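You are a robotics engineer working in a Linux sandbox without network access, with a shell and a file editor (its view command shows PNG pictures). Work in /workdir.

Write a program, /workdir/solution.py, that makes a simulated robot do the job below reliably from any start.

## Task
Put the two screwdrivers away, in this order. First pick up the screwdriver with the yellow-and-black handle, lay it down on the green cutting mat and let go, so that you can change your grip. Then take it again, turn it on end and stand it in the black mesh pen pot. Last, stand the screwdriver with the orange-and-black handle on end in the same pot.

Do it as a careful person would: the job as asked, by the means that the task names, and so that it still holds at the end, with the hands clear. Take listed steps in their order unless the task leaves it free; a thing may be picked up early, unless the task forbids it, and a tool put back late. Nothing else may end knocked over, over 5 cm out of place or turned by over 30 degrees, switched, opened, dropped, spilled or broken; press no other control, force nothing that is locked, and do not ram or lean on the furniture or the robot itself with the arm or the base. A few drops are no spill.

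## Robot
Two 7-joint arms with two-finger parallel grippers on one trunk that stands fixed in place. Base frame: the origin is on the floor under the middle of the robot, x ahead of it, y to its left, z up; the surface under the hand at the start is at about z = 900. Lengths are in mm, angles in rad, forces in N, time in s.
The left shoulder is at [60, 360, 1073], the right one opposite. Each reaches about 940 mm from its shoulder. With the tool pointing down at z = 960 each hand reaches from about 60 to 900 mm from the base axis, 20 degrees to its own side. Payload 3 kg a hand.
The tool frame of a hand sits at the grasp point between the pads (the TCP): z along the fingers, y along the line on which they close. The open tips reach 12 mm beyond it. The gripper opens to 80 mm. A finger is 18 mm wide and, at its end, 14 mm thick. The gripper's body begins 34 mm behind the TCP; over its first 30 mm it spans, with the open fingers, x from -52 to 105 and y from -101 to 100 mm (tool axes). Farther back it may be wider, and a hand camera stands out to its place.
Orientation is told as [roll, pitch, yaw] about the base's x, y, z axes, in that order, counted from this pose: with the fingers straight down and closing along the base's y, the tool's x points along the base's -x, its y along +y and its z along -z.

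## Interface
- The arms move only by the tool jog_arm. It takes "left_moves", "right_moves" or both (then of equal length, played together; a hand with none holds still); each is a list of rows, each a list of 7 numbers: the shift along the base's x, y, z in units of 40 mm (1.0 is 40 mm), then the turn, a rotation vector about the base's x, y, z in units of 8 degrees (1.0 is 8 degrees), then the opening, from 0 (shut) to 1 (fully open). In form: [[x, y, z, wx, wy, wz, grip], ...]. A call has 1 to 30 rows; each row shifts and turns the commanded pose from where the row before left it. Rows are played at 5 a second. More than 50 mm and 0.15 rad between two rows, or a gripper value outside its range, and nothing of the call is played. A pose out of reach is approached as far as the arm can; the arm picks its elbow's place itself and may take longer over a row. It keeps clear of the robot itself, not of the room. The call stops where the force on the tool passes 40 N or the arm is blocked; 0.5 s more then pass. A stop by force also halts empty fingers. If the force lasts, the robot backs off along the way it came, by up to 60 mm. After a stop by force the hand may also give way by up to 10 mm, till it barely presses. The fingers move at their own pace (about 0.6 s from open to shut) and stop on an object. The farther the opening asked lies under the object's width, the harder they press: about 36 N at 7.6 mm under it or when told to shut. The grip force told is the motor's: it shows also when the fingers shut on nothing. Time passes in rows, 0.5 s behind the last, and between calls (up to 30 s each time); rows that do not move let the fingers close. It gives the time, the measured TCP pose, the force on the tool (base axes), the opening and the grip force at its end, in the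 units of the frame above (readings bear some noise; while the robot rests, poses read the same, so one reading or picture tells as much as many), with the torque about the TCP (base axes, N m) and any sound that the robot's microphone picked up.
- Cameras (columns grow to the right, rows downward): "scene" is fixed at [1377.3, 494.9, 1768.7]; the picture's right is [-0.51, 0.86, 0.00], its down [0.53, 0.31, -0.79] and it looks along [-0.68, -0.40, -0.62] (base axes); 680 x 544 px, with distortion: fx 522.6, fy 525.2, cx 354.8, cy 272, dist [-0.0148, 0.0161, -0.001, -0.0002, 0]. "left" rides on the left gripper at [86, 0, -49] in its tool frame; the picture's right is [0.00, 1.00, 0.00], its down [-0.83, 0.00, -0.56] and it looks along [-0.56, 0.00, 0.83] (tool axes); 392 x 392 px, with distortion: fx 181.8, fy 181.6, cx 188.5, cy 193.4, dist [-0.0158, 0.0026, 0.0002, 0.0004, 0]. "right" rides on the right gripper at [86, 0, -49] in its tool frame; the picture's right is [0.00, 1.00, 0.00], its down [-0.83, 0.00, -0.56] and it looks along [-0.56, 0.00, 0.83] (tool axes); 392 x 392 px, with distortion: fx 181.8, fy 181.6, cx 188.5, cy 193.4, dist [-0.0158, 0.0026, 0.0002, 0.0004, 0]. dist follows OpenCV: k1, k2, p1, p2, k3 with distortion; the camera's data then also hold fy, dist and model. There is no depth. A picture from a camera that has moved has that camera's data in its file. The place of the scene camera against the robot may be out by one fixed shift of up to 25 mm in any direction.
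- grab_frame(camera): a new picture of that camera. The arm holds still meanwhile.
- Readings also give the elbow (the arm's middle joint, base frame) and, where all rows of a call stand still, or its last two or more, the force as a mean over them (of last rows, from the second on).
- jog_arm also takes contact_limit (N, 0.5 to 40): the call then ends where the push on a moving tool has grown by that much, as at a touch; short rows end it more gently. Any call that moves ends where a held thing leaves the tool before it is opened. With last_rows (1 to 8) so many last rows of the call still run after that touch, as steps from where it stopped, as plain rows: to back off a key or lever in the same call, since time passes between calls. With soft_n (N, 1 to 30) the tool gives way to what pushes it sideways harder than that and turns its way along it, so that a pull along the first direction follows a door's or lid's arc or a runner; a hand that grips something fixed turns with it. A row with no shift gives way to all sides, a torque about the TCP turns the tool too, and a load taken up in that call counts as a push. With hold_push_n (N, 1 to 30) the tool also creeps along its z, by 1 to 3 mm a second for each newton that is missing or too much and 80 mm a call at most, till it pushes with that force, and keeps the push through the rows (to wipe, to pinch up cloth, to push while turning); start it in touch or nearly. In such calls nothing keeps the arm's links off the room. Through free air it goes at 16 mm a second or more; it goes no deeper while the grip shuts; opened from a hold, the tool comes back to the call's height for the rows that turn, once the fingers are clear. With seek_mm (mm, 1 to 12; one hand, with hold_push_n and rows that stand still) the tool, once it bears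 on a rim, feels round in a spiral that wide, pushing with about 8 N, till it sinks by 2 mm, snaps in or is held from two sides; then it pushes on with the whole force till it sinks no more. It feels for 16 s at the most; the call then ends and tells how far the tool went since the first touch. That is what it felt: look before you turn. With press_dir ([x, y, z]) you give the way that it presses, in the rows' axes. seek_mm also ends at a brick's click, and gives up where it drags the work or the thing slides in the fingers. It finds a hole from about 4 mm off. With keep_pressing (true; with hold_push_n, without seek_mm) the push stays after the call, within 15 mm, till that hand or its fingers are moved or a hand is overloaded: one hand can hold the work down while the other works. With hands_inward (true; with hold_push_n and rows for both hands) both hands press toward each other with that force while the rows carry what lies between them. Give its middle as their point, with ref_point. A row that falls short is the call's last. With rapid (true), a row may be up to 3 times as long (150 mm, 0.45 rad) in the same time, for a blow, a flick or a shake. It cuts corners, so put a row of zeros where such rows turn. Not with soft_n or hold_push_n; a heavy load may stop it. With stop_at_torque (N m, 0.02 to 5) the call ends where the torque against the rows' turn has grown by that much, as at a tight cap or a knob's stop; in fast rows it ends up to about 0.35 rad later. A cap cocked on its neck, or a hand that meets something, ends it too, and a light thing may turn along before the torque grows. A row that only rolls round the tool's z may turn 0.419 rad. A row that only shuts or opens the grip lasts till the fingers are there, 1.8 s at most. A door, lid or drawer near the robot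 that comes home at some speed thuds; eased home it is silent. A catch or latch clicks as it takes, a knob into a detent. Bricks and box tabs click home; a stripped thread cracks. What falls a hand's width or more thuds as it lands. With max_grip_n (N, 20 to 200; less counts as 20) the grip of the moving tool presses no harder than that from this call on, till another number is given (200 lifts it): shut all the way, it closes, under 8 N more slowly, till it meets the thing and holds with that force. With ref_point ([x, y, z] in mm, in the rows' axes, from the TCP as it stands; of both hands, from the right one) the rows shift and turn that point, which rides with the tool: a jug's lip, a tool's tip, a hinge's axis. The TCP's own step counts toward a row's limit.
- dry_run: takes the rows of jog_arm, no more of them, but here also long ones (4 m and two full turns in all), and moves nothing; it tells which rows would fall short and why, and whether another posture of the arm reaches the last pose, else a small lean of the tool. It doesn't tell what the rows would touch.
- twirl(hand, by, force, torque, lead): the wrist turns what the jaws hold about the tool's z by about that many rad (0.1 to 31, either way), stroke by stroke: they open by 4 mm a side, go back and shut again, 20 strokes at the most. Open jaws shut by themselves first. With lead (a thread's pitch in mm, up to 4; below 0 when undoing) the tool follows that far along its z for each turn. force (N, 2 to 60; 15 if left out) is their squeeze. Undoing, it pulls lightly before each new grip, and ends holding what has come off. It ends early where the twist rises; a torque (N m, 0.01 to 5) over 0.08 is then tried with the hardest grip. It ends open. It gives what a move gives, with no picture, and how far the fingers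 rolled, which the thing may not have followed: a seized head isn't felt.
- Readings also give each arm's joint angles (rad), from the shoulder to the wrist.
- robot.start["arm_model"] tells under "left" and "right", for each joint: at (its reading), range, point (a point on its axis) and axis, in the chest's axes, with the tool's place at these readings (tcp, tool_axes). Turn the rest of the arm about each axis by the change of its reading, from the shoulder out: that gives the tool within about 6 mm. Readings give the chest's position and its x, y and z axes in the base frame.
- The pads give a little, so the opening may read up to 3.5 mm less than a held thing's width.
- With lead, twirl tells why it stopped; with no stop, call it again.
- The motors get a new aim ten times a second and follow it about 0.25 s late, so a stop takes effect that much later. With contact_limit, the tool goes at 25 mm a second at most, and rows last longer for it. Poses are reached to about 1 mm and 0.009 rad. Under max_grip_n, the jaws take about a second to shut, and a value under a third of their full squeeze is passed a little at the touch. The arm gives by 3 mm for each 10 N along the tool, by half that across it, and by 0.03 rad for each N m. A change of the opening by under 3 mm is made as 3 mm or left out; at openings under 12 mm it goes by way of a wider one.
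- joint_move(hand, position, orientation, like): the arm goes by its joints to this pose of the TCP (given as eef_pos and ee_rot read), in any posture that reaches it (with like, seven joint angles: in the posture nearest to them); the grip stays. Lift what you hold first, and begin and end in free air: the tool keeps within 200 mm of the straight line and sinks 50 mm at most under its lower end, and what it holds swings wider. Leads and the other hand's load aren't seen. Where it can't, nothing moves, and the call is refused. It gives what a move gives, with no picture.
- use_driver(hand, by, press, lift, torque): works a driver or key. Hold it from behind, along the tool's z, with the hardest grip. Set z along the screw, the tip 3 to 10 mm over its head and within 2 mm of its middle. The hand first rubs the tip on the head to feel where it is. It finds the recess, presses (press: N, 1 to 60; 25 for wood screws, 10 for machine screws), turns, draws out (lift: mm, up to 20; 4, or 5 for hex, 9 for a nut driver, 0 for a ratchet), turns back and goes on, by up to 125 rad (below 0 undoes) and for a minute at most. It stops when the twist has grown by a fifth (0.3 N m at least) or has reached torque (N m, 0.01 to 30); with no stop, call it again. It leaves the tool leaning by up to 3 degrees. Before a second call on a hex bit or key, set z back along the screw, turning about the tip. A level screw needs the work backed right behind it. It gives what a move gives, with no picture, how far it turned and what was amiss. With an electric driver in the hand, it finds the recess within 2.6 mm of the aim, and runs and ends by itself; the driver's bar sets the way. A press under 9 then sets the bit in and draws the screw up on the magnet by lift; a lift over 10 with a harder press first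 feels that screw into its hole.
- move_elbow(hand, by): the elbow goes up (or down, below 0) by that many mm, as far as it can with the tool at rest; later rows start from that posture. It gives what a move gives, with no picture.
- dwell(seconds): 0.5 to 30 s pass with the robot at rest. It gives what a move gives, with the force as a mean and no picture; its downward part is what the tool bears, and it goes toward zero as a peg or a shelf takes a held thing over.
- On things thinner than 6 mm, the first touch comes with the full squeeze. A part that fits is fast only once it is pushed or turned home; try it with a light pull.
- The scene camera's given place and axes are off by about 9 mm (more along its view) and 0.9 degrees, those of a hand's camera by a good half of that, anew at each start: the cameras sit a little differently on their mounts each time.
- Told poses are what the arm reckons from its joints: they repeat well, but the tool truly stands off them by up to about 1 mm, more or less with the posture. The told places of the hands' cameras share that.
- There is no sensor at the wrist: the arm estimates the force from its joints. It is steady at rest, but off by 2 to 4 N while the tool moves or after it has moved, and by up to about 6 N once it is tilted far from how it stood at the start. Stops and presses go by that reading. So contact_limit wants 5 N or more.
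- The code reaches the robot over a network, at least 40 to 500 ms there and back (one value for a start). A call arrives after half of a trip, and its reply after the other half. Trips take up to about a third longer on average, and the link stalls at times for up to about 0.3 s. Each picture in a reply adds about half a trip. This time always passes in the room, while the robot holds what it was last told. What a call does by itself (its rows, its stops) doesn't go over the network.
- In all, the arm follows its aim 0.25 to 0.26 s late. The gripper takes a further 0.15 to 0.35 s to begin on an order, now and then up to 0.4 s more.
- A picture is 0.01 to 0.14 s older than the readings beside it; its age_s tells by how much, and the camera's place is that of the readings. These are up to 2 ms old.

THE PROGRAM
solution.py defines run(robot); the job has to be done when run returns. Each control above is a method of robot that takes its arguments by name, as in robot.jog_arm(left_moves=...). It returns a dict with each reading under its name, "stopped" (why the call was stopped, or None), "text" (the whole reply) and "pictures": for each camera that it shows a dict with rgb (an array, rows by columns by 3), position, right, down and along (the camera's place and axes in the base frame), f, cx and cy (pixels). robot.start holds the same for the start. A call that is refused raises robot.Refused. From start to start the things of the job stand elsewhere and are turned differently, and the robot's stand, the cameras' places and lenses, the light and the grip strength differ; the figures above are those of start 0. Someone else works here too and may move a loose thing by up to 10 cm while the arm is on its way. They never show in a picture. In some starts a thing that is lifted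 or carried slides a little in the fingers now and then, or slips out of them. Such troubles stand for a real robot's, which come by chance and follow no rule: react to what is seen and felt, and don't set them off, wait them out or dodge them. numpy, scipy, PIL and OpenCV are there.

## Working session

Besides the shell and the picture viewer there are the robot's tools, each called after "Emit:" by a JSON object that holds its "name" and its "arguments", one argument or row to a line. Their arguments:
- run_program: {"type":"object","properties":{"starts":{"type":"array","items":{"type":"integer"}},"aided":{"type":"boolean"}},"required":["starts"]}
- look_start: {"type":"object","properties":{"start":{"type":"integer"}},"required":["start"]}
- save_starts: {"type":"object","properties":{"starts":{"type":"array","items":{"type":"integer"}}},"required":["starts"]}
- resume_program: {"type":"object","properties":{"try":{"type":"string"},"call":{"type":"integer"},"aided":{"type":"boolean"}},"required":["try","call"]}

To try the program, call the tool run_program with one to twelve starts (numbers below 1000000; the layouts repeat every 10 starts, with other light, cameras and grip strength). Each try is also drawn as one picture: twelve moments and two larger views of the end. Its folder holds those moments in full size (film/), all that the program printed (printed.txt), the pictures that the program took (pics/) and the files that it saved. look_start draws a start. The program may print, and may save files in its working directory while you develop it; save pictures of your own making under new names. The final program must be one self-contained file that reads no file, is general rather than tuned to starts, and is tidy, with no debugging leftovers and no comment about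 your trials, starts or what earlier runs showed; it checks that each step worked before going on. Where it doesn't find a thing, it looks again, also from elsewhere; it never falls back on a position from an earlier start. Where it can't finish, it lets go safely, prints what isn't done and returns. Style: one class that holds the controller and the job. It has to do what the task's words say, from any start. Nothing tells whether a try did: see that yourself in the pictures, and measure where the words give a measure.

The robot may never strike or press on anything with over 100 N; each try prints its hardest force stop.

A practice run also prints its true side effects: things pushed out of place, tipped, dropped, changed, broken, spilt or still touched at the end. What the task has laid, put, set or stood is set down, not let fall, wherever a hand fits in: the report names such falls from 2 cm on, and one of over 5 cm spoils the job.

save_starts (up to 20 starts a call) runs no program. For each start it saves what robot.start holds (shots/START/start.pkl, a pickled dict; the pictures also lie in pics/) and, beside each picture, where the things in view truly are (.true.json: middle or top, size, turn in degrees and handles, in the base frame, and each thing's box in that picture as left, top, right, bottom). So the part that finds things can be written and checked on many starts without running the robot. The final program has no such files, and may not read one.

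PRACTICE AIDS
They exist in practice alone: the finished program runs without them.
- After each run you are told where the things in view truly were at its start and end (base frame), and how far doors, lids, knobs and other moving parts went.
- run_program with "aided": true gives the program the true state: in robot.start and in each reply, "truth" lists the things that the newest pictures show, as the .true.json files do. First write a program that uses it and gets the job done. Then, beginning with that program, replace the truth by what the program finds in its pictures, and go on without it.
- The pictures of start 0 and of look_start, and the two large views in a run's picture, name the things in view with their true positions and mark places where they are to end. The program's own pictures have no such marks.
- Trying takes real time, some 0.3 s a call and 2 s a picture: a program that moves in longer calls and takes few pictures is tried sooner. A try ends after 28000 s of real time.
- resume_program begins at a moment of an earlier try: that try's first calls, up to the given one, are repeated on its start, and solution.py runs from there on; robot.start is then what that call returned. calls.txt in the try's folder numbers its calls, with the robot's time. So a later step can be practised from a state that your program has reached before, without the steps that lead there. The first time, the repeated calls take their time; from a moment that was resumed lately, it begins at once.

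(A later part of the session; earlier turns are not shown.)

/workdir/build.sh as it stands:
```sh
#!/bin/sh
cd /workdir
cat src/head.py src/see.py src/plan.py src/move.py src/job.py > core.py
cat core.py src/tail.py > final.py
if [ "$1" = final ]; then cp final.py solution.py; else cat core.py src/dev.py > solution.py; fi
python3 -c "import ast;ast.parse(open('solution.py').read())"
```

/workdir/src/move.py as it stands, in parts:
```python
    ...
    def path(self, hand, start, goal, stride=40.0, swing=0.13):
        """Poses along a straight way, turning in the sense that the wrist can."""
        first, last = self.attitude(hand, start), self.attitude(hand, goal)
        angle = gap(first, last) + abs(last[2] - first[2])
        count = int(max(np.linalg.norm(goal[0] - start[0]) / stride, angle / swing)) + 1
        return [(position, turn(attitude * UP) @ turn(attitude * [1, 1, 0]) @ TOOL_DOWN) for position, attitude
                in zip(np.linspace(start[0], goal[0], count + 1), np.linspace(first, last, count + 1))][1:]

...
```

```bash
cd /workdir && ls runs/014_start100/pics | head -8; cat > dbg19.py <<'EOF'
import glob,numpy as np,os
from PIL import Image
def white(f):
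    rgb=np.array(Image.open(f).convert('RGB')).astype(np.float32)
    px=rgb[::3,::3].reshape(-1,3); l=px.min(1); lo,hi=np.percentile(l,[72,94])
    return np.maximum(np.median(px[(l>=lo)&(l<=hi)],0),1)
for r in sorted(glob.glob('runs/01[45]_*')):
    out=[]
    for cam in ('left','right'):
        fs=sorted(glob.glob(f'{r}/pics/*_{cam}.png'))
        W=np.array([white(f) for f in fs]); c=W/W[:,1:2]
        rel=c/c[0]; med=np.median(rel[1:6],0)
        out.append(f"{cam} {os.path.basename(fs[0])[:3]} W0 {W[0].astype(int)} med {np.round(med[[0,2]],3)} rng R {rel[:,0].min():.2f}-{rel[:,0].max():.2f} B {rel[:,2].min():.2f}-{rel[:,2].max():.2f} G {(W[:,1]/W[0,1]).min():.2f}-{(W[:,1]/W[0,1]).max():.2f}")
    print(r[5:], ' | '.join(out))
EOF
python3 dbg19.py
```

```text
000_left.json
000_left.png
000_right.json
000_right.png
000_scene.json
000_scene.png
003_left.json
003_left.png
014_start100 left 000 W0 [231 221 219] med [0.999 1.   ] rng R 0.99-1.01 B 0.99-1.00 G 0.88-1.04 | right 000 W0 [243 238 240] med [1.    0.996] rng R 1.00-1.02 B 0.99-1.00 G 0.89-1.00
014_start101 left 000 W0 [171 174 182] med [1.002 0.999] rng R 0.99-1.01 B 0.98-1.01 G 0.72-1.19 | right 000 W0 [202 200 204] med [0.999 0.999] rng R 1.00-1.00 B 1.00-1.00 G 1.00-1.22
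014_start102 left 000 W0 [250 246 242] med [1.005 1.003] rng R 0.98-1.01 B 1.00-1.02 G 0.82-1.04 | right 000 W0 [218 212 214] med [0.991 0.995] rng R 0.99-1.00 B 0.99-1.00 G 0.91-1.17
014_start103 left 000 W0 [203 197 191] med [1.008 1.002] rng R 1.00-1.02 B 0.96-1.00 G 0.65-1.00 | right 000 W0 [206 197 194] med [0.996 0.995] rng R 0.98-1.04 B 0.96-1.01 G 0.72-1.13
014_start104 left 000 W0 [218 215 221] med [0.999 1.002] rng R 0.99-1.00 B 0.97-1.01 G 0.78-1.19 | right 000 W0 [192 192 197] med [0.995 1.003] rng R 0.99-1.00 B 1.00-1.00 G 1.00-1.14
014_start105 left 000 W0 [209 204 203] med [1.    1.005] rng R 0.99-1.02 B 0.99-1.01 G 0.86-1.16 | right 000 W0 [189 176 172] med [1.002 1.001] rng R 0.99-1.02 B 0.99-1.01 G 0.90-1.11
014_start106 left 000 W0 [163 160 162] med [1.005 1.   ] rng R 0.97-1.01 B 0.99-1.01 G 0.73-1.13 | right 000 W0 [202 205 212] med [1.001 1.002] rng R 1.00-1.01 B 1.00-1.01 G 0.90-1.15
014_start107 left 000 W0 [213 209 211] med [1. 1.] rng R 0.96-1.01 B 0.98-1.02 G 0.61-1.09 | right 000 W0 [192 194 197] med [1.005 1.001] rng R 1.00-1.01 B 0.99-1.01 G 0.90-1.08
014_start108 left 000 W0 [188 184 181] med [1.002 1.002] rng R 1.00-1.00 B 0.98-1.00 G 0.80-1.18 | right 000 W0 [216 206 198] med [1.    0.995] rng R 0.99-1.00 B 0.99-1.00 G 0.88-1.09
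014_start109 left 000 W0 [219 211 210] med [1.003 0.995] rng R 0.99-1.01 B 0.98-1.00 G 0.72-1.09 | right 000 W0 [184 183 179] med [0.995 0.998] rng R 0.99-1.00 B 0.99-1.00 G 0.87-1.14
015_start1098 left 000 W0 [204 204 209] med [1.005 1.003] rng R 1.00-1.01 B 0.99-1.01 G 0.79-1.08 | right 000 W0 [183 184 198] med [0.995 0.997] rng R 0.99-1.01 B 0.99-1.01 G 0.83-1.07
015_start1209 left 000 W0 [189 184 177] med [0.998 1.007] rng R 0.99-1.01 B 0.99-1.01 G 0.95-1.19 | right 000 W0 [200 189 181] med [0.991 1.012] rng R 0.98-1.00 B 1.00-1.01 G 1.00-1.27
015_start210 left 000 W0 [189 178 172] med [0.998 1.009] rng R 0.99-1.02 B 0.99-1.01 G 0.80-1.16 | right 000 W0 [213 193 184] med [0.995 0.997] rng R 0.99-1.02 B 0.99-1.00 G 0.92-1.13
015_start321 left 000 W0 [237 234 238] med [1. 1.] rng R 0.91-1.00 B 0.98-1.01 G 0.75-1.09 | right 000 W0 [185 192 201] med [0.999 1.004] rng R 0.99-1.00 B 1.00-1.01 G 1.00-1.21
015_start432 left 000 W0 [206 194 187] med [1.    0.998] rng R 0.99-1.00 B 0.99-1.00 G 0.80-1.20 | right 000 W0 [222 215 215] med [0.992 0.995] rng R 0.99-1.00 B 0.99-1.00 G 0.90-1.13
015_start543 left 000 W0 [251 232 224] med [1.002 1.   ] rng R 0.96-1.01 B 0.97-1.00 G 0.63-1.06 | right 000 W0 [208 197 192] med [0.991 1.002] rng R 0.99-1.01 B 0.99-1.01 G 0.78-1.09
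015_start654 left 000 W0 [200 198 202] med [1. 1.] rng R 0.97-1.01 B 0.99-1.01 G 0.65-1.07 | right 000 W0 [173 170 170] med [0.997 1.005] rng R 0.99-1.00 B 1.00-1.02 G 1.00-1.35
015_start765 left 000 W0 [237 235 235] med [1. 1.] rng R 0.99-1.00 B 0.99-1.00 G 0.77-1.08 | right 000 W0 [227 225 227] med [0.999 0.999] rng R 0.99-1.00 B 1.00-1.00 G 0.95-1.06
015_start876 left 000 W0 [219 210 208] med [0.997 1.   ] rng R 0.98-1.01 B 0.99-1.00 G 0.81-1.19 | right 000 W0 [241 238 234] med [1.005 1.002] rng R 1.00-1.01 B 0.99-1.00 G 0.86-1.06
015_start987 left 000 W0 [219 224 233] med [1.    1.003] rng R 0.99-1.00 B 0.98-1.02 G 0.76-1.10 | right 000 W0 [208 197 199] med [0.999 0.995] rng R 0.99-1.00 B 0.99-1.02 G 0.75-1.07
```

```bash
cd /workdir && ./build.sh && python3 harness_end.py
```

```text
(no output)
```

Emit:
{"name": "run_program", "arguments": {
  "starts": [27,16],
  "aided": true
}}

```text
start 27: the program ran to its end; ended at 267 s after 173 calls; force stops 0; side effects: none; picture: runs/020_start27/film.png
truly, at the start (base frame, mm): flat screwdriver middle [314.0, 171.0, 915.0], turned 58.0 degrees; cutting mat middle [848.0, 248.0, 901.0], turned -90.0 degrees; pen pot middle [424.0, -36.0, 949.0], turned -122.0 degrees; cross screwdriver middle [423.0, -399.0, 915.0], turned -168.0 degrees; programmer lid middle [650.0, -350.0, 959.0], turned to -0.0 degrees (shut 0.0, open 105.0); flash button middle [577.0, -393.0, 943.0], slid to -0.0 (shut 0.0, open 2.0); board programmer middle [635.0, -350.0, 927.0], turned -90.0 degrees; brass check valve middle [705.0, 300.0, 925.0], turned 96.0 degrees; printed meter cover middle [665.0, 373.0, 928.0], turned 2.0 degrees; display lens middle [628.0, 12.0, 904.0], turned 145.0 degrees;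 white probe lead middle [694.0, 136.0, 905.0]; hand pump plunger middle [666.0, -510.0, 1022.0], slid to -0.0 (shut 0.0, open 35.0); grey printed turbine body middle [731.0, 93.0, 921.0], turned 97.0 degrees
truly, at the end (base frame, mm): flat screwdriver middle [410.0, -16.0, 1010.0], turned 110.0 degrees; cutting mat middle [848.0, 248.0, 901.0], turned -90.0 degrees; pen pot middle [424.0, -36.0, 949.0], turned -122.0 degrees; cross screwdriver middle [436.0, -57.0, 1006.0], turned -66.0 degrees; hand pump plunger middle [666.0, -510.0, 1022.0], slid to -0.0 (shut 0.0, open 35.0); red vent tap middle [622.0, -592.0, 953.0], turned to 90.0 degrees (shut 0.0, open 90.0); brass port plug middle [666.0, -584.0, 960.0], turned -90.0 degrees; air proof tester middle [630.0, -550.0, 942.0], turned -90.0 degrees; programmer lid middle [650.0, -350.0, 959.0], turned to -0.0 degrees (shut 0.0, open 105.0); board programmer middle [635.0, -350.0, 927.0], turned -90.0 degrees; printed meter cover middle [665.0, 373.0, 928.0], turned 2.0 degrees
truly, parts that move: programmer lid turns from 0 (shut) to 105 (open) degrees: -0 at the start, -0 to -0 on the way, -0 at the end; flash button slides from 0 (shut) to 2 (open) mm: -0 at the start, -0 to -0 on the way, -0 at the end; hand pump plunger slides from 0 (shut) to 35 (open) mm: -0 at the start, -0 to -0 on the way, -0 at the end; red vent tap turns from 0 (shut) to 90 (open) degrees: 90 at the start, 90 to 90 on the way, 90 at the end; brass union nut turns from 0 (shut) to 360 (open) degrees: -0 at the start, -0 to -0 on the way, -0 at the end; logger rocker switch turns from -11 (shut) to 11 (open) degrees: -11 at the start, -11 to -11 on the way, -11 at the end
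Setback: the right arm cannot reach [ 354. -411.  917.].
Both screwdrivers stand in the pot.

start 16: the program ran to its end; ended at 375 s after 226 calls; force stops 0; side effects: none; picture: runs/020_start16/film.png
truly, at the start (base frame, mm): flat screwdriver middle [531.0, 289.0, 915.0], turned -80.0 degrees; cutting mat middle [948.0, 198.0, 901.0], turned -90.0 degrees; pen pot middle [438.0, -86.0, 949.0], turned -29.0 degrees; cross screwdriver middle [432.0, -343.0, 915.0], turned -35.0 degrees; printed meter cover middle [765.0, 323.0, 928.0], turned 2.0 degrees; brass check valve middle [805.0, 250.0, 925.0], turned 96.0 degrees; white probe lead middle [794.0, 86.0, 905.0]; programmer lid middle [749.0, -400.0, 959.0], turned to -0.0 degrees (shut 0.0, open 105.0); flash button middle [677.0, -443.0, 943.0], slid to -0.0 (shut 0.0, open 2.0); brass union nut middle [825.0, 368.0, 926.0], turned to -0.0 degrees (shut 0.0, open 360.0); display lens middle [728.0, -38.0, 904.0], turned 145.0 degrees; grey printed turbine body middle [831.0, 42.0, 921.0], turned 97.0 degrees; flow meter middle [888.0, 216.0, 932.0], turned 62.0 degrees
truly, at the end (base frame, mm): flat screwdriver middle [426.0, -75.0, 1010.0], turned -111.0 degrees; cutting mat middle [948.0, 198.0, 901.0], turned -90.0 degrees; pen pot middle [438.0, -86.0, 949.0], turned -29.0 degrees; cross screwdriver middle [449.0, -105.0, 1006.0], turned -59.0 degrees
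truly, parts that move: programmer lid turns from 0 (shut) to 105 (open) degrees: -0 at the start, -0 to -0 on the way, -0 at the end; flash button slides from 0 (shut) to 2 (open) mm: -0 at the start, -0 to -0 on the way, -0 at the end; brass union nut turns from 0 (shut) to 360 (open) degrees: -0 at the start, -0 to -0 on the way, -0 at the end; hand pump plunger slides from 0 (shut) to 35 (open) mm: -0 at the start, -0 to -0 on the way, -0 at the end; logger rocker switch turns from -11 (shut) to 11 (open) degrees: -11 at the start, -11 to -11 on the way, -11 at the end; back nuts drawer slides from 0 (shut) to 105 (open) mm: 0 at the start, 0 to 0 on the way, 0 at the end; spacers drawer slides from 0 (shut) to 105 (open) mm: 0 at the start, 0 to 0 on the way, 0 at the end; red vent tap turns from 0 (shut) to 90 (open) degrees: 90 at the start, 90 to 90 on the way, 90 at the end
Setback: the yellow screwdriver slipped out of the fingers.
Setback: the yellow screwdriver slipped out of the fingers.
Setback: the orange screwdriver slipped out of the fingers.
Both screwdrivers stand in the pot.
```

```bash
cd /workdir && ./build.sh final && cmp solution.py final.py && wc -l solution.py && grep -n "truth\|pickle\|open(" solution.py; python3 -m pyflakes solution.py 2>&1 | head; cp solution.py solution_v21.py
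```

```text
1166 solution.py
python3.13: No module named pyflakes
```

Emit:
{"name": "run_program", "arguments": {
  "starts": [300,301,302,303,304,305,306,307,308,309]
}}

```text
start 300: the program ran to its end; ended at 186 s after 121 calls; force stops 0; side effects: none; picture: runs/021_start300/film.png
truly, at the start (base frame, mm): flat screwdriver middle [475.0, 257.0, 915.0], turned -100.0 degrees; cutting mat middle [848.0, 198.0, 901.0], turned -90.0 degrees; pen pot middle [391.0, -111.0, 949.0], turned 29.0 degrees; cross screwdriver middle [431.0, -395.0, 915.0], turned -82.0 degrees; brass check valve middle [705.0, 250.0, 925.0], turned 96.0 degrees; printed meter cover middle [665.0, 323.0, 928.0], turned 2.0 degrees; white probe lead middle [694.0, 86.0, 905.0]; flow meter middle [788.0, 216.0, 932.0], turned 62.0 degrees; brass union nut middle [725.0, 368.0, 926.0], turned to -0.0 degrees (shut 0.0, open 360.0); grey printed turbine body middle [731.0, 42.0, 921.0], turned 97.0 degrees; white printed meter body middle [793.0, 294.0, 921.0], turned 44.0 degrees; display lens middle [628.0, -38.0, 904.0], turned 145.0 degrees; programmer lid middle [649.0, -400.0, 959.0], turned to -0.0 degrees (shut 0.0, open 105.0); flanged brass meter body middle [777.0, 368.0, 921.0], turned 45.0 degrees; grey sensor manifold middle [839.0, 127.0, 918.0], turned -2.0 degrees; brass pressure sensor middle [820.0, 102.0, 915.0], turned -2.0 degrees
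truly, at the end (base frame, mm): flat screwdriver middle [384.0, -94.0, 1010.0], turned 59.0 degrees; cutting mat middle [848.0, 198.0, 901.0], turned -90.0 degrees; pen pot middle [391.0, -111.0, 949.0], turned 29.0 degrees; cross screwdriver middle [401.0, -128.0, 1005.0], turned -65.0 degrees; flash button middle [577.0, -443.0, 943.0], slid to -0.0 (shut 0.0, open 2.0); hand pump plunger middle [666.0, -560.0, 1022.0], slid to -0.0 (shut 0.0, open 35.0); red vent tap middle [622.0, -642.0, 953.0], turned to 90.0 degrees (shut 0.0, open 90.0); programmer lid middle [649.0, -400.0, 959.0], turned to -0.0 degrees (shut 0.0, open 105.0); air proof tester middle [630.0, -600.0, 942.0], turned -90.0 degrees; brass port plug middle [666.0, -634.0, 960.0], turned -90.0 degrees; board programmer middle [635.0, -400.0, 927.0], turned -90.0 degrees
truly, parts that move: brass union nut turns from 0 (shut) to 360 (open) degrees: -0 at the start, -0 to -0 on the way, -0 at the end; programmer lid turns from 0 (shut) to 105 (open) degrees: -0 at the start, -0 to -0 on the way, -0 at the end; flash button slides from 0 (shut) to 2 (open) mm: -0 at the start, -0 to -0 on the way, -0 at the end; hand pump plunger slides from 0 (shut) to 35 (open) mm: -0 at the start, -0 to -0 on the way, -0 at the end; red vent tap turns from 0 (shut) to 90 (open) degrees: 90 at the start, 90 to 90 on the way, 90 at the end; spacers drawer slides from 0 (shut) to 105 (open) mm: 0 at the start, 0 to 0 on the way, 0 at the end; spare drawer slides from 0 (shut) to 105 (open) mm: 0 at the start, 0 to 0 on the way, 0 at the end; back nuts drawer slides from 0 (shut) to 105 (open) mm: 0 at the start, 0 to 0 on the way, 0 at the end
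Both screwdrivers stand in the pot.

start 301: the program ran to its end; ended at 257 s after 143 calls; force stops 0; side effects: none; picture: runs/021_start301/film.png
truly, at the start (base frame, mm): flat screwdriver middle [513.0, 292.0, 915.0], turned 87.0 degrees; cutting mat middle [898.0, 148.0, 901.0], turned -90.0 degrees; pen pot middle [365.0, 93.0, 949.0], turned -14.0 degrees; cross screwdriver middle [452.0, -112.0, 915.0], turned 100.0 degrees; display lens middle [678.0, -88.0, 904.0], turned 145.0 degrees; printed meter cover middle [715.0, 273.0, 928.0], turned 2.0 degrees
truly, at the end (base frame, mm): flat screwdriver middle [358.0, 111.0, 1010.0], turned 59.0 degrees; cutting mat middle [898.0, 148.0, 901.0], turned -90.0 degrees; pen pot middle [365.0, 93.0, 949.0], turned -14.0 degrees; cross screwdriver middle [376.0, 78.0, 1005.0], turned 3.0 degrees; hand pump plunger middle [716.0, -610.0, 1022.0], slid to -0.0 (shut 0.0, open 35.0); programmer lid middle [700.0, -450.0, 959.0], turned to -0.0 degrees (shut 0.0, open 105.0)
truly, parts that move: flash button slides from 0 (shut) to 2 (open) mm: -0 at the start, -0 to -0 on the way, -0 at the end; hand pump plunger slides from 0 (shut) to 35 (open) mm: -0 at the start, -0 to -0 on the way, -0 at the end; programmer lid turns from 0 (shut) to 105 (open) degrees: -0 at the start, -0 to -0 on the way, -0 at the end; brass union nut turns from 0 (shut) to 360 (open) degrees: -0 at the start, -0 to -0 on the way, -0 at the end; green power button slides from 0 (shut) to 2 (open) mm: -0 at the start, -0 to -0 on the way, -0 at the end; back nuts drawer slides from 0 (shut) to 105 (open) mm: 0 at the start, 0 to 0 on the way, 0 at the end; spacers drawer slides from 0 (shut) to 105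 (open) mm: 0 at the start, 0 to 0 on the way, 0 at the end; spare drawer slides from 0 (shut) to 105 (open) mm: 0 at the start, 0 to 0 on the way, 0 at the end
Setback: the orange screwdriver slipped out of the fingers.
Both screwdrivers stand in the pot.

start 302: the program ran to its end; ended at 338 s after 199 calls; force stops 0; side effects: none; picture: runs/021_start302/film.png
truly, at the start (base frame, mm): flat screwdriver middle [400.0, 239.0, 915.0], turned 3.0 degrees; cutting mat middle [848.0, 298.0, 901.0], turned -90.0 degrees; pen pot middle [448.0, 80.0, 949.0], turned 42.0 degrees; cross screwdriver middle [286.0, -266.0, 915.0], turned 98.0 degrees; programmer lid middle [649.0, -300.0, 959.0], turned to -0.0 degrees (shut 0.0, open 105.0); flash button middle [577.0, -343.0, 943.0], slid to -0.0 (shut 0.0, open 2.0); board programmer middle [635.0, -300.0, 927.0], turned -90.0 degrees; printed meter cover middle [665.0, 423.0, 928.0], turned 2.0 degrees; brass check valve middle [705.0, 350.0, 925.0], turned 96.0 degrees; display lens middle [628.0, 62.0, 904.0], turned 145.0 degrees; white probe lead middle [694.0, 186.0, 905.0]; four-pin plug middle [767.0, 1.0, 905.0], turned 20.0 degrees; hand pump plunger middle [666.0, -460.0, 1022.0], slid to -0.0 (shut 0.0, open 35.0); circuit board middle [721.0, 75.0, 906.0], turned 0.0 degrees; grey printed turbine body middle [731.0, 142.0, 921.0], turned 97.0 degrees
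truly, at the end (base frame, mm): flat screwdriver middle [434.0, 94.0, 1010.0], turned -162.0 degrees; cutting mat middle [848.0, 298.0, 901.0], turned -90.0 degrees; pen pot middle [448.0, 80.0, 949.0], turned 42.0 degrees; cross screwdriver middle [457.0, 61.0, 1006.0], turned -60.0 degrees; hand pump plunger middle [666.0, -460.0, 1022.0], slid to -0.0 (shut 0.0, open 35.0); red vent tap middle [622.0, -542.0, 953.0], turned to 90.0 degrees (shut 0.0, open 90.0); flash button middle [577.0, -343.0, 943.0], slid to -0.0 (shut 0.0, open 2.0); brass port plug middle [666.0, -534.0, 960.0], turned -90.0 degrees; air proof tester middle [630.0, -500.0, 942.0], turned -90.0 degrees; printed meter cover middle [665.0, 423.0, 928.0], turned 2.0 degrees; programmer lid middle [649.0, -300.0, 959.0], turned to -0.0 degrees (shut 0.0, open 105.0)
truly, parts that move: programmer lid turns from 0 (shut) to 105 (open) degrees: -0 at the start, -0 to -0 on the way, -0 at the end; flash button slides from 0 (shut) to 2 (open) mm: -0 at the start, -0 to -0 on the way, -0 at the end; hand pump plunger slides from 0 (shut) to 35 (open) mm: -0 at the start, -0 to -0 on the way, -0 at the end; red vent tap turns from 0 (shut) to 90 (open) degrees: 90 at the start, 90 to 90 on the way, 90 at the end; brass union nut turns from 0 (shut) to 360 (open) degrees: -0 at the start, -0 to -0 on the way, -0 at the end; logger rocker switch turns from -11 (shut) to 11 (open) degrees: -11 at the start, -11 to -11 on the way, -11 at the end; back nuts drawer slides from 0 (shut) to 105 (open) mm: 0 at the start, 0 to 0 on the way, 0 at the end
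Setback: the yellow screwdriver slipped out of the fingers.
Setback: the yellow screwdriver slipped out of the fingers.
Setback: the yellow screwdriver slipped out of the fingers.
Setback: the orange screwdriver slipped out of the fingers.
Both screwdrivers stand in the pot.

start 303: the program ran to its end; ended at 230 s after 149 calls; force stops 0; side effects: none; picture: runs/021_start303/film.png
truly, at the start (base frame, mm): flat screwdriver middle [379.0, 337.0, 915.0], turned -113.0 degrees; cutting mat middle [848.0, 248.0, 901.0], turned -90.0 degrees; pen pot middle [472.0, 27.0, 949.0], turned 5.0 degrees; cross screwdriver middle [454.0, -306.0, 915.0], turned -121.0 degrees; programmer lid middle [649.0, -350.0, 959.0], turned to -0.0 degrees (shut 0.0, open 105.0); flash button middle [577.0, -393.0, 943.0], slid to -0.0 (shut 0.0, open 2.0); board programmer middle [635.0, -350.0, 927.0], turned -90.0 degrees; printed meter cover middle [665.0, 373.0, 928.0], turned 2.0 degrees; brass union nut middle [725.0, 418.0, 926.0], turned to -0.0 degrees (shut 0.0, open 360.0); brass check valve middle [705.0, 300.0, 925.0], turned 96.0 degrees; display lens middle [628.0, 12.0, 904.0], turned 145.0 degrees; hand pump plunger middle [666.0, -510.0, 1022.0], slid to -0.0 (shut 0.0, open 35.0); flanged brass meter body middle [777.0, 418.0, 921.0], turned 45.0 degrees; four-pin plug middle [767.0, -49.0, 905.0], turned 20.0 degrees; logger rocker switch middle [800.0, 484.0, 930.0], turned to -11.0 degrees (shut -11.0, open 11.0); white printed meter body middle [793.0, 344.0, 921.0], turned 44.0 degrees
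truly, at the end (base frame, mm): flat screwdriver middle [465.0, 42.0, 1010.0], turned 55.0 degrees; cutting mat middle [848.0, 248.0, 901.0], turned -90.0 degrees; pen pot middle [472.0, 27.0, 949.0], turned 5.0 degrees; cross screwdriver middle [483.0, 5.0, 1006.0], turned -65.0 degrees; hand pump plunger middle [666.0, -510.0, 1022.0], slid to -0.0 (shut 0.0, open 35.0); flash button middle [577.0, -393.0, 943.0], slid to -0.0 (shut 0.0, open 2.0); red vent tap middle [622.0, -592.0, 953.0], turned to 90.0 degrees (shut 0.0, open 90.0); brass port plug middle [666.0, -584.0, 960.0], turned -90.0 degrees; air proof tester middle [630.0, -550.0, 942.0], turned -90.0 degrees; programmer lid middle [649.0, -350.0, 959.0], turned to -0.0 degrees (shut 0.0, open 105.0); board programmer middle [635.0, -350.0, 927.0], turned -90.0 degrees; printed meter cover middle [665.0, 373.0, 928.0], turned 2.0 degrees
truly, parts that move: programmer lid turns from 0 (shut) to 105 (open) degrees: -0 at the start, -0 to -0 on the way, -0 at the end; flash button slides from 0 (shut) to 2 (open) mm: -0 at the start, -0 to -0 on the way, -0 at the end; brass union nut turns from 0 (shut) to 360 (open) degrees: -0 at the start, -0 to -0 on the way, -0 at the end; hand pump plunger slides from 0 (shut) to 35 (open) mm: -0 at the start, -0 to -0 on the way, -0 at the end; logger rocker switch turns from -11 (shut) to 11 (open) degrees: -11 at the start, -11 to -11 on the way, -11 at the end; red vent tap turns from 0 (shut) to 90 (open) degrees: 90 at the start, 90 to 90 on the way, 90 at the end
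Setback: the right arm cannot reach [ 339. -370.  917.].
Both screwdrivers stand in the pot.

start 304: the program ran to its end; ended at 393 s after 254 calls; force stops 0; side effects: none; picture: runs/021_start304/film.png
truly, at the start (base frame, mm): flat screwdriver middle [433.0, 226.0, 915.0], turned 83.0 degrees; cutting mat middle [798.0, 198.0, 901.0], turned -90.0 degrees; pen pot middle [355.0, -115.0, 949.0], turned 101.0 degrees; cross screwdriver middle [403.0, -346.0, 915.0], turned 65.0 degrees; printed meter cover middle [615.0, 323.0, 928.0], turned 2.0 degrees; brass check valve middle [655.0, 250.0, 925.0], turned 96.0 degrees; programmer lid middle [599.0, -400.0, 959.0], turned to -0.0 degrees (shut 0.0, open 105.0); white probe lead middle [644.0, 86.0, 905.0]; board programmer middle [585.0, -400.0, 927.0], turned -90.0 degrees; brass union nut middle [675.0, 368.0, 926.0], turned to -0.0 degrees (shut 0.0, open 360.0); flow meter middle [738.0, 216.0, 932.0], turned 62.0 degrees; hand pump plunger middle [616.0, -560.0, 1022.0], slid to -0.0 (shut 0.0, open 35.0); flash button middle [527.0, -443.0, 943.0], slid to -0.0 (shut 0.0, open 2.0); grey printed turbine body middle [681.0, 42.0, 921.0], turned 97.0 degrees; white printed meter body middle [743.0, 294.0, 921.0], turned 44.0 degrees; four-pin plug middle [717.0, -99.0, 905.0], turned 20.0 degrees
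truly, at the end (base frame, mm): flat screwdriver middle [343.0, -93.0, 1010.0], turned 105.0 degrees; cutting mat middle [798.0, 198.0, 901.0], turned -90.0 degrees; pen pot middle [355.0, -114.0, 949.0], turned 100.0 degrees; cross screwdriver middle [361.0, -126.0, 1006.0], turned 129.0 degrees; hand pump plunger middle [616.0, -560.0, 1022.0], slid to -0.0 (shut 0.0, open 35.0); flash button middle [527.0, -443.0, 943.0], slid to -0.0 (shut 0.0, open 2.0); programmer lid middle [599.0, -400.0, 959.0], turned to -0.0 degrees (shut 0.0, open 105.0); red vent tap middle [572.0, -642.0, 953.0], turned to 90.0 degrees (shut 0.0, open 90.0); brass port plug middle [616.0, -634.0, 960.0], turned -90.0 degrees; air proof tester middle [580.0, -600.0, 942.0], turned -90.0 degrees; board programmer middle [585.0, -400.0, 927.0], turned -90.0 degrees; printed meter cover middle [615.0, 323.0, 928.0], turned 2.0 degrees
truly, parts that move: programmer lid turns from 0 (shut) to 105 (open) degrees: -0 at the start, -0 to -0 on the way, -0 at the end; brass union nut turns from 0 (shut) to 360 (open) degrees: -0 at the start, -0 to -0 on the way, -0 at the end; hand pump plunger slides from 0 (shut) to 35 (open) mm: -0 at the start, -0 to -0 on the way, -0 at the end; flash button slides from 0 (shut) to 2 (open) mm: -0 at the start, -0 to -0 on the way, -0 at the end; red vent tap turns from 0 (shut) to 90 (open) degrees: 90 at the start, 90 to 90 on the way, 90 at the end; logger rocker switch turns from -11 (shut) to 11 (open) degrees: -11 at the start, -11 to -11 on the way, -11 at the end; spacers drawer slides from 0 (shut) to 105 (open) mm: 0 at the start, 0 to 0 on the way, 0 at the end; spare drawer slides from 0 (shut) to 105 (open) mm: 0 at the start, 0 to 0 on the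 way, 0 at the end
Setback: the orange screwdriver slipped out of the fingers.
Setback: the orange screwdriver slipped out of the fingers.
Setback: the orange screwdriver slipped out of the fingers.
Both screwdrivers stand in the pot.

start 305: the program ran to its end; ended at 183 s after 122 calls; force stops 0; side effects: none; picture: runs/021_start305/film.png
truly, at the start (base frame, mm): flat screwdriver middle [333.0, 316.0, 915.0], turned -65.0 degrees; cutting mat middle [848.0, 198.0, 901.0], turned -90.0 degrees; pen pot middle [475.0, -101.0, 949.0], turned -113.0 degrees; cross screwdriver middle [355.0, -312.0, 915.0], turned 109.0 degrees; programmer lid middle [650.0, -400.0, 959.0], turned to -0.0 degrees (shut 0.0, open 105.0); flash button middle [577.0, -443.0, 943.0], slid to -0.0 (shut 0.0, open 2.0); board programmer middle [635.0, -400.0, 927.0], turned -90.0 degrees; printed meter cover middle [665.0, 323.0, 928.0], turned 2.0 degrees; hand pump plunger middle [666.0, -560.0, 1022.0], slid to -0.0 (shut 0.0, open 35.0); brass check valve middle [705.0, 250.0, 925.0], turned 96.0 degrees; display lens middle [628.0, -38.0, 904.0], turned 145.0 degrees; brass union nut middle [725.0, 369.0, 926.0], turned to -0.0 degrees (shut 0.0, open 360.0); four-pin plug middle [767.0, -98.0, 905.0], turned 20.0 degrees; circuit board middle [794.0, -421.0, 905.0], turned -91.0 degrees; flow meter middle [788.0, 217.0, 932.0], turned 62.0 degrees; circuit board middle [721.0, -25.0, 906.0], turned 0.0 degrees
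truly, at the end (base frame, mm): flat screwdriver middle [461.0, -81.0, 1010.0], turned 102.0 degrees; cutting mat middle [848.0, 198.0, 901.0], turned -90.0 degrees; pen pot middle [475.0, -101.0, 949.0], turned -113.0 degrees; cross screwdriver middle [486.0, -114.0, 1005.0], turned -58.0 degrees; hand pump plunger middle [666.0, -560.0, 1022.0], slid to -0.0 (shut 0.0, open 35.0); red vent tap middle [622.0, -642.0, 953.0], turned to 90.0 degrees (shut 0.0, open 90.0); programmer lid middle [650.0, -400.0, 959.0], turned to -0.0 degrees (shut 0.0, open 105.0); air proof tester middle [630.0, -600.0, 942.0], turned -90.0 degrees; brass port plug middle [666.0, -634.0, 960.0], turned -90.0 degrees; board programmer middle [635.0, -400.0, 927.0], turned -90.0 degrees
truly, parts that move: programmer lid turns from 0 (shut) to 105 (open) degrees: -0 at the start, -0 to -0 on the way, -0 at the end; flash button slides from 0 (shut) to 2 (open) mm: -0 at the start, -0 to -0 on the way, -0 at the end; hand pump plunger slides from 0 (shut) to 35 (open) mm: -0 at the start, -0 to -0 on the way, -0 at the end; brass union nut turns from 0 (shut) to 360 (open) degrees: -0 at the start, -0 to -0 on the way, -0 at the end; red vent tap turns from 0 (shut) to 90 (open) degrees: 90 at the start, 90 to 90 on the way, 90 at the end; ribbed union nut turns from 0 (shut) to 360 (open) degrees: 0 at the start, 0 to 0 on the way, 0 at the end; logger rocker switch turns from -11 (shut) to 11 (open) degrees: -11 at the start, -11 to -11 on the way, -11 at the end; back nuts drawer slides from 0 (shut) to 105 (open) mm: 0 at the start, 0 to 0 on the way, 0 at the end
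Both screwdrivers stand in the pot.

start 306: the program ran to its end; ended at 215 s after 134 calls; force stops 0; side effects: none; picture: runs/021_start306/film.png
truly, at the start (base frame, mm): flat screwdriver middle [531.0, 289.0, 915.0], turned -80.0 degrees; cutting mat middle [948.0, 198.0, 901.0], turned -90.0 degrees; pen pot middle [438.0, -86.0, 949.0], turned -29.0 degrees; cross screwdriver middle [432.0, -343.0, 915.0], turned -35.0 degrees; printed meter cover middle [765.0, 323.0, 928.0], turned 2.0 degrees; brass check valve middle [805.0, 250.0, 925.0], turned 96.0 degrees; programmer lid middle [749.0, -400.0, 959.0], turned to -0.0 degrees (shut 0.0, open 105.0)
truly, at the end (base frame, mm): flat screwdriver middle [431.0, -69.0, 1010.0], turned 55.0 degrees; cutting mat middle [948.0, 198.0, 901.0], turned -90.0 degrees; pen pot middle [438.0, -86.0, 949.0], turned -29.0 degrees; cross screwdriver middle [447.0, -104.0, 1005.0], turned -63.0 degrees
truly, parts that move: programmer lid turns from 0 (shut) to 105 (open) degrees: -0 at the start, -0 to -0 on the way, -0 at the end; brass union nut turns from 0 (shut) to 360 (open) degrees: -0 at the start, -0 to -0 on the way, -0 at the end; hand pump plunger slides from 0 (shut) to 35 (open) mm: -0 at the start, -0 to -0 on the way, -0 at the end; flash button slides from 0 (shut) to 2 (open) mm: -0 at the start, -0 to -0 on the way, -0 at the end; logger rocker switch turns from -11 (shut) to 11 (open) degrees: -11 at the start, -11 to -11 on the way, -11 at the end; red vent tap turns from 0 (shut) to 90 (open) degrees: 90 at the start, 90 to 90 on the way, 90 at the end; back nuts drawer slides from 0 (shut) to 105 (open) mm: 0 at the start, 0 to 0 on the way, 0 at the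 end; spacers drawer slides from 0 (shut) to 105 (open) mm: 0 at the start, 0 to 0 on the way, 0 at the end
Both screwdrivers stand in the pot.

start 307: the program ran to its end; ended at 195 s after 113 calls; force stops 0; side effects: none; picture: runs/021_start307/film.png
truly, at the start (base frame, mm): flat screwdriver middle [314.0, 171.0, 915.0], turned 58.0 degrees; cutting mat middle [848.0, 248.0, 901.0], turned -90.0 degrees; pen pot middle [424.0, -36.0, 949.0], turned -122.0 degrees; cross screwdriver middle [423.0, -399.0, 915.0], turned -168.0 degrees; programmer lid middle [649.0, -350.0, 959.0], turned to -0.0 degrees (shut 0.0, open 105.0); flash button middle [577.0, -393.0, 943.0], slid to -0.0 (shut 0.0, open 2.0); board programmer middle [635.0, -350.0, 927.0], turned -90.0 degrees; hand pump plunger middle [666.0, -510.0, 1022.0], slid to -0.0 (shut 0.0, open 35.0); brass check valve middle [705.0, 300.0, 925.0], turned 96.0 degrees; printed meter cover middle [665.0, 373.0, 928.0], turned 2.0 degrees; four-pin plug middle [767.0, -49.0, 905.0], turned 20.0 degrees; circuit board middle [794.0, -371.0, 905.0], turned -91.0 degrees; display lens middle [628.0, 12.0, 904.0], turned 145.0 degrees; white probe lead middle [694.0, 136.0, 905.0]; flow meter middle [788.0, 266.0, 932.0], turned 62.0 degrees; grey printed turbine body middle [731.0, 92.0, 921.0], turned 97.0 degrees
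truly, at the end (base frame, mm): flat screwdriver middle [417.0, -19.0, 1010.0], turned 59.0 degrees; cutting mat middle [848.0, 248.0, 901.0], turned -90.0 degrees; pen pot middle [424.0, -36.0, 949.0], turned -122.0 degrees; cross screwdriver middle [433.0, -54.0, 1005.0], turned -63.0 degrees; hand pump plunger middle [666.0, -510.0, 1022.0], slid to -0.0 (shut 0.0, open 35.0); red vent tap middle [622.0, -592.0, 953.0], turned to 90.0 degrees (shut 0.0, open 90.0); brass port plug middle [666.0, -584.0, 960.0], turned -90.0 degrees; air proof tester middle [630.0, -550.0, 942.0], turned -90.0 degrees; programmer lid middle [649.0, -350.0, 959.0], turned to -0.0 degrees (shut 0.0, open 105.0); board programmer middle [635.0, -350.0, 927.0], turned -90.0 degrees; printed meter cover middle [665.0, 373.0, 928.0], turned 2.0 degrees
truly, parts that move: programmer lid turns from 0 (shut) to 105 (open) degrees: -0 at the start, -0 to -0 on the way, -0 at the end; flash button slides from 0 (shut) to 2 (open) mm: -0 at the start, -0 to -0 on the way, -0 at the end; hand pump plunger slides from 0 (shut) to 35 (open) mm: -0 at the start, -0 to -0 on the way, -0 at the end; red vent tap turns from 0 (shut) to 90 (open) degrees: 90 at the start, 90 to 90 on the way, 90 at the end; brass union nut turns from 0 (shut) to 360 (open) degrees: -0 at the start, -0 to -0 on the way, -0 at the end; logger rocker switch turns from -11 (shut) to 11 (open) degrees: -11 at the start, -11 to -11 on the way, -11 at the end
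Both screwdrivers stand in the pot.

start 308: the program ran to its end; ended at 267 s after 155 calls; force stops 0; side effects: none; picture: runs/021_start308/film.png
truly, at the start (base frame, mm): flat screwdriver middle [302.0, 202.0, 915.0], turned 96.0 degrees; cutting mat middle [848.0, 148.0, 901.0], turned -90.0 degrees; pen pot middle [371.0, -73.0, 949.0], turned -94.0 degrees; cross screwdriver middle [403.0, -234.0, 915.0], turned 0.0 degrees; printed meter cover middle [665.0, 273.0, 928.0], turned 2.0 degrees; brass check valve middle [705.0, 200.0, 925.0], turned 96.0 degrees; brass union nut middle [725.0, 318.0, 926.0], turned to -0.0 degrees (shut 0.0, open 360.0); display lens middle [628.0, -88.0, 904.0], turned 145.0 degrees; flow meter middle [788.0, 166.0, 932.0], turned 62.0 degrees; white printed meter body middle [793.0, 244.0, 921.0], turned 44.0 degrees; white probe lead middle [694.0, 36.0, 905.0]; flanged brass meter body middle [777.0, 318.0, 921.0], turned 45.0 degrees; logger rocker switch middle [800.0, 384.0, 930.0], turned to -11.0 degrees (shut -11.0, open 11.0); grey printed turbine body middle [731.0, -8.0, 921.0], turned 97.0 degrees; circuit board middle [721.0, -75.0, 906.0], turned 0.0 degrees; pressure logger middle [771.0, 464.0, 937.0], turned -80.0 degrees
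truly, at the end (base frame, mm): flat screwdriver middle [360.0, -56.0, 1010.0], turned 86.0 degrees; cutting mat middle [848.0, 148.0, 901.0], turned -90.0 degrees; pen pot middle [371.0, -73.0, 949.0], turned -94.0 degrees; cross screwdriver middle [379.0, -94.0, 1005.0], turned -111.0 degrees; hand pump plunger middle [666.0, -610.0, 1022.0], slid to -0.0 (shut 0.0, open 35.0); programmer lid middle [649.0, -450.0, 959.0], turned to -0.0 degrees (shut 0.0, open 105.0); board programmer middle [635.0, -450.0, 927.0], turned -90.0 degrees; red vent tap middle [622.0, -692.0, 953.0], turned to 90.0 degrees (shut 0.0, open 90.0); air proof tester middle [630.0, -650.0, 942.0], turned -90.0 degrees; failed resin print middle [577.0, 714.0, 917.0], turned -65.0 degrees; brass port plug middle [666.0, -684.0, 960.0], turned -90.0 degrees
truly, parts that move: brass union nut turns from 0 (shut) to 360 (open) degrees: -0 at the start, -0 to -0 on the way, -0 at the end; logger rocker switch turns from -11 (shut) to 11 (open) degrees: -11 at the start, -11 to -11 on the way, -11 at the end; flash button slides from 0 (shut) to 2 (open) mm: -0 at the start, -0 to -0 on the way, -0 at the end; hand pump plunger slides from 0 (shut) to 35 (open) mm: -0 at the start, -0 to -0 on the way, -0 at the end; programmer lid turns from 0 (shut) to 105 (open) degrees: -0 at the start, -0 to -0 on the way, -0 at the end; red vent tap turns from 0 (shut) to 90 (open) degrees: 90 at the start, 90 to 90 on the way, 90 at the end; meter power button slides from 0 (shut) to 1 (open) mm: -0 at the start, -0 to -0 on the way, -0 at the end; spacers drawer slides from 0 (shut) to 105 (open) mm: 0 at the start, 0 to 0 on the way, 0 at the end
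Setback: the orange screwdriver slipped out of the fingers.
Both screwdrivers stand in the pot.

start 309: the program ran to its end; ended at 231 s after 113 calls; force stops 0; side effects: none; picture: runs/021_start309/film.png
truly, at the start (base frame, mm): flat screwdriver middle [437.0, 129.0, 915.0], turned -77.0 degrees; cutting mat middle [848.0, 198.0, 901.0], turned -90.0 degrees; pen pot middle [468.0, -93.0, 949.0], turned -87.0 degrees; cross screwdriver middle [419.0, -328.0, 915.0], turned 168.0 degrees; printed meter cover middle [665.0, 323.0, 928.0], turned 2.0 degrees; brass check valve middle [705.0, 250.0, 925.0], turned 96.0 degrees; brass union nut middle [725.0, 368.0, 926.0], turned to -0.0 degrees (shut 0.0, open 360.0); programmer lid middle [649.0, -400.0, 959.0], turned to -0.0 degrees (shut 0.0, open 105.0); flow meter middle [788.0, 216.0, 932.0], turned 62.0 degrees; flash button middle [577.0, -443.0, 943.0], slid to -0.0 (shut 0.0, open 2.0); white printed meter body middle [793.0, 294.0, 921.0], turned 44.0 degrees; flanged brass meter body middle [777.0, 368.0, 921.0], turned 45.0 degrees; board programmer middle [635.0, -400.0, 927.0], turned -90.0 degrees; white probe lead middle [694.0, 86.0, 905.0]; logger rocker switch middle [800.0, 434.0, 930.0], turned to -11.0 degrees (shut -11.0, open 11.0); grey printed turbine body middle [731.0, 42.0, 921.0], turned 97.0 degrees
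truly, at the end (base frame, mm): flat screwdriver middle [460.0, -78.0, 1010.0], turned 57.0 degrees; cutting mat middle [848.0, 198.0, 901.0], turned -90.0 degrees; pen pot middle [468.0, -93.0, 949.0], turned -87.0 degrees; cross screwdriver middle [478.0, -111.0, 1005.0], turned -65.0 degrees; hand pump plunger middle [666.0, -560.0, 1022.0], slid to -0.0 (shut 0.0, open 35.0); red vent tap middle [622.0, -642.0, 953.0], turned to 90.0 degrees (shut 0.0, open 90.0); programmer lid middle [649.0, -400.0, 959.0], turned to -0.0 degrees (shut 0.0, open 105.0); air proof tester middle [630.0, -600.0, 942.0], turned -90.0 degrees; brass port plug middle [666.0, -634.0, 960.0], turned -90.0 degrees; board programmer middle [635.0, -400.0, 927.0], turned -90.0 degrees
truly, parts that move: brass union nut turns from 0 (shut) to 360 (open) degrees: -0 at the start, -0 to -0 on the way, -0 at the end; programmer lid turns from 0 (shut) to 105 (open) degrees: -0 at the start, -0 to -0 on the way, -0 at the end; flash button slides from 0 (shut) to 2 (open) mm: -0 at the start, -0 to -0 on the way, -0 at the end; logger rocker switch turns from -11 (shut) to 11 (open) degrees: -11 at the start, -11 to -11 on the way, -11 at the end; hand pump plunger slides from 0 (shut) to 35 (open) mm: -0 at the start, -0 to -0 on the way, -0 at the end; red vent tap turns from 0 (shut) to 90 (open) degrees: 90 at the start, 90 to 90 on the way, 90 at the end; meter power button slides from 0 (shut) to 1 (open) mm: -0 at the start, -0 to -0 on the way, -0 at the end
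Both screwdrivers stand in the pot.
```

```bash
cd /workdir && cat chk_mat.py | head -60; python3 chk_mat.py 'runs/021_*'
```

```text
import sys,glob,json,os,re,numpy as np,cv2
from types import SimpleNamespace
from PIL import Image
import core
from core import *
MAT={0:(848,198),1:(898,148),2:(848,298),3:(848,248),4:(798,198),5:(848,198),6:(948,198),7:(848,248),8:(848,148),9:(848,198)}
tiles=[]
for d in sorted(glob.glob(sys.argv[1]),key=lambda d:int(d.split('start')[1])):
    s=int(d.split('start')[1]); mx,my=MAT[s%10]
    job=ScrewdriverJob(SimpleNamespace(start={})); job.plan=SimpleNamespace(mat=np.zeros(PLAN_SHAPE,np.uint8))
    got=None
    for f in sorted(glob.glob(d+'/pics/*_left.png')):
        p=json.load(open(f[:-4]+'.json')); p['rgb']=np.array(Image.open(f).convert('RGB'))
        if not 1100<p['position'][2]<1200 or p['along'][2]>-0.7: continue
        v=job.develop('left',p); fit=job.see_lying('yellow',v)
        if not fit: continue
        ends=fit.butt+np.array([[0],[214.]])*fit.way
        m=min((304-abs(ends[:,0]-mx)).min(),(450-abs(ends[:,1]-my)).min())
        if m>0: got=(f,fit,m,p['rgb']); break
    if got:
        print(s,os.path.basename(got[0]),np.round(got[1].butt),np.round(got[1].way,2),'ends inside mat by',round(got[2]))
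        im=got[3][:330].copy(); cv2.putText(im,str(s),(5,25),0,0.8,(255,0,0),2); tiles.append(cv2.resize(im,(300,252)))
    else: print(s,'NONE')
while len(tiles)%4: tiles.append(np.zeros_like(tiles[0]))
Image.fromarray(np.vstack([np.hstack(tiles[i:i+4]) for i in range(0,len(tiles),4)])).save('view/mat.png')
300 053_left.png [687. 433. 916.] [-0.5   0.87  0.  ] ends inside mat by 29
301 057_left.png [671. 332. 916.] [-0.26  0.96  0.  ] ends inside mat by 20
302 120_left.png [572. 656. 916.] [-0.02 -1.    0.  ] ends inside mat by 23
303 052_left.png [583. 620. 916.] [-0.01 -1.    0.  ] ends inside mat by 36
304 068_left.png [521. 586. 916.] [-0. -1.  0.] ends inside mat by 26
305 061_left.png [574. 614. 916.] [-0. -1.  0.] ends inside mat by 30
306 069_left.png [728. 605. 916.] [-0.26 -0.97  0.  ] ends inside mat by 29
307 054_left.png [580. 398. 916.] [0. 1. 0.] ends inside mat by 36
308 053_left.png [569. 326. 916.] [0.02 1.   0.  ] ends inside mat by 25
309 056_left.png [569. 582. 916.] [-0.02 -1.    0.  ] ends inside mat by 21
```

```bash
cd /workdir && sed -n 78,112p runs/021_start303/calls.txt | cut -c1-260
```

```text
78 121.0 s jog_arm
79 121.1 s grab_frame
80 122.8 s jog_arm
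81 123.8 s jog_arm
82 124.8 s jog_arm
83 126.0 s jog_arm
84 126.1 s grab_frame
85 127.7 s jog_arm
86 128.9 s jog_arm
87 129.9 s jog_arm
88 130.1 s grab_frame
89 130.8 s dry_run
90 132.9 s jog_arm
91 133.0 s grab_frame
92 134.0 s jog_arm
93 136.4 s jog_arm
94 137.2 s jog_arm
95 138.0 s jog_arm
96 138.8 s jog_arm
97 139.6 s jog_arm
98 140.8 s jog_arm
99 142.7 s jog_arm
100 145.3 s jog_arm
101 147.3 s jog_arm
102 147.4 s grab_frame
103 151.4 s jog_arm
104 152.4 s jog_arm
105 152.5 s grab_frame
106 157.4 s jog_arm
107 158.4 s jog_arm
108 158.5 s grab_frame
109 159.7 s jog_arm
110 164.6 s jog_arm
111 165.6 s jog_arm
112 172.0 s jog_arm
```

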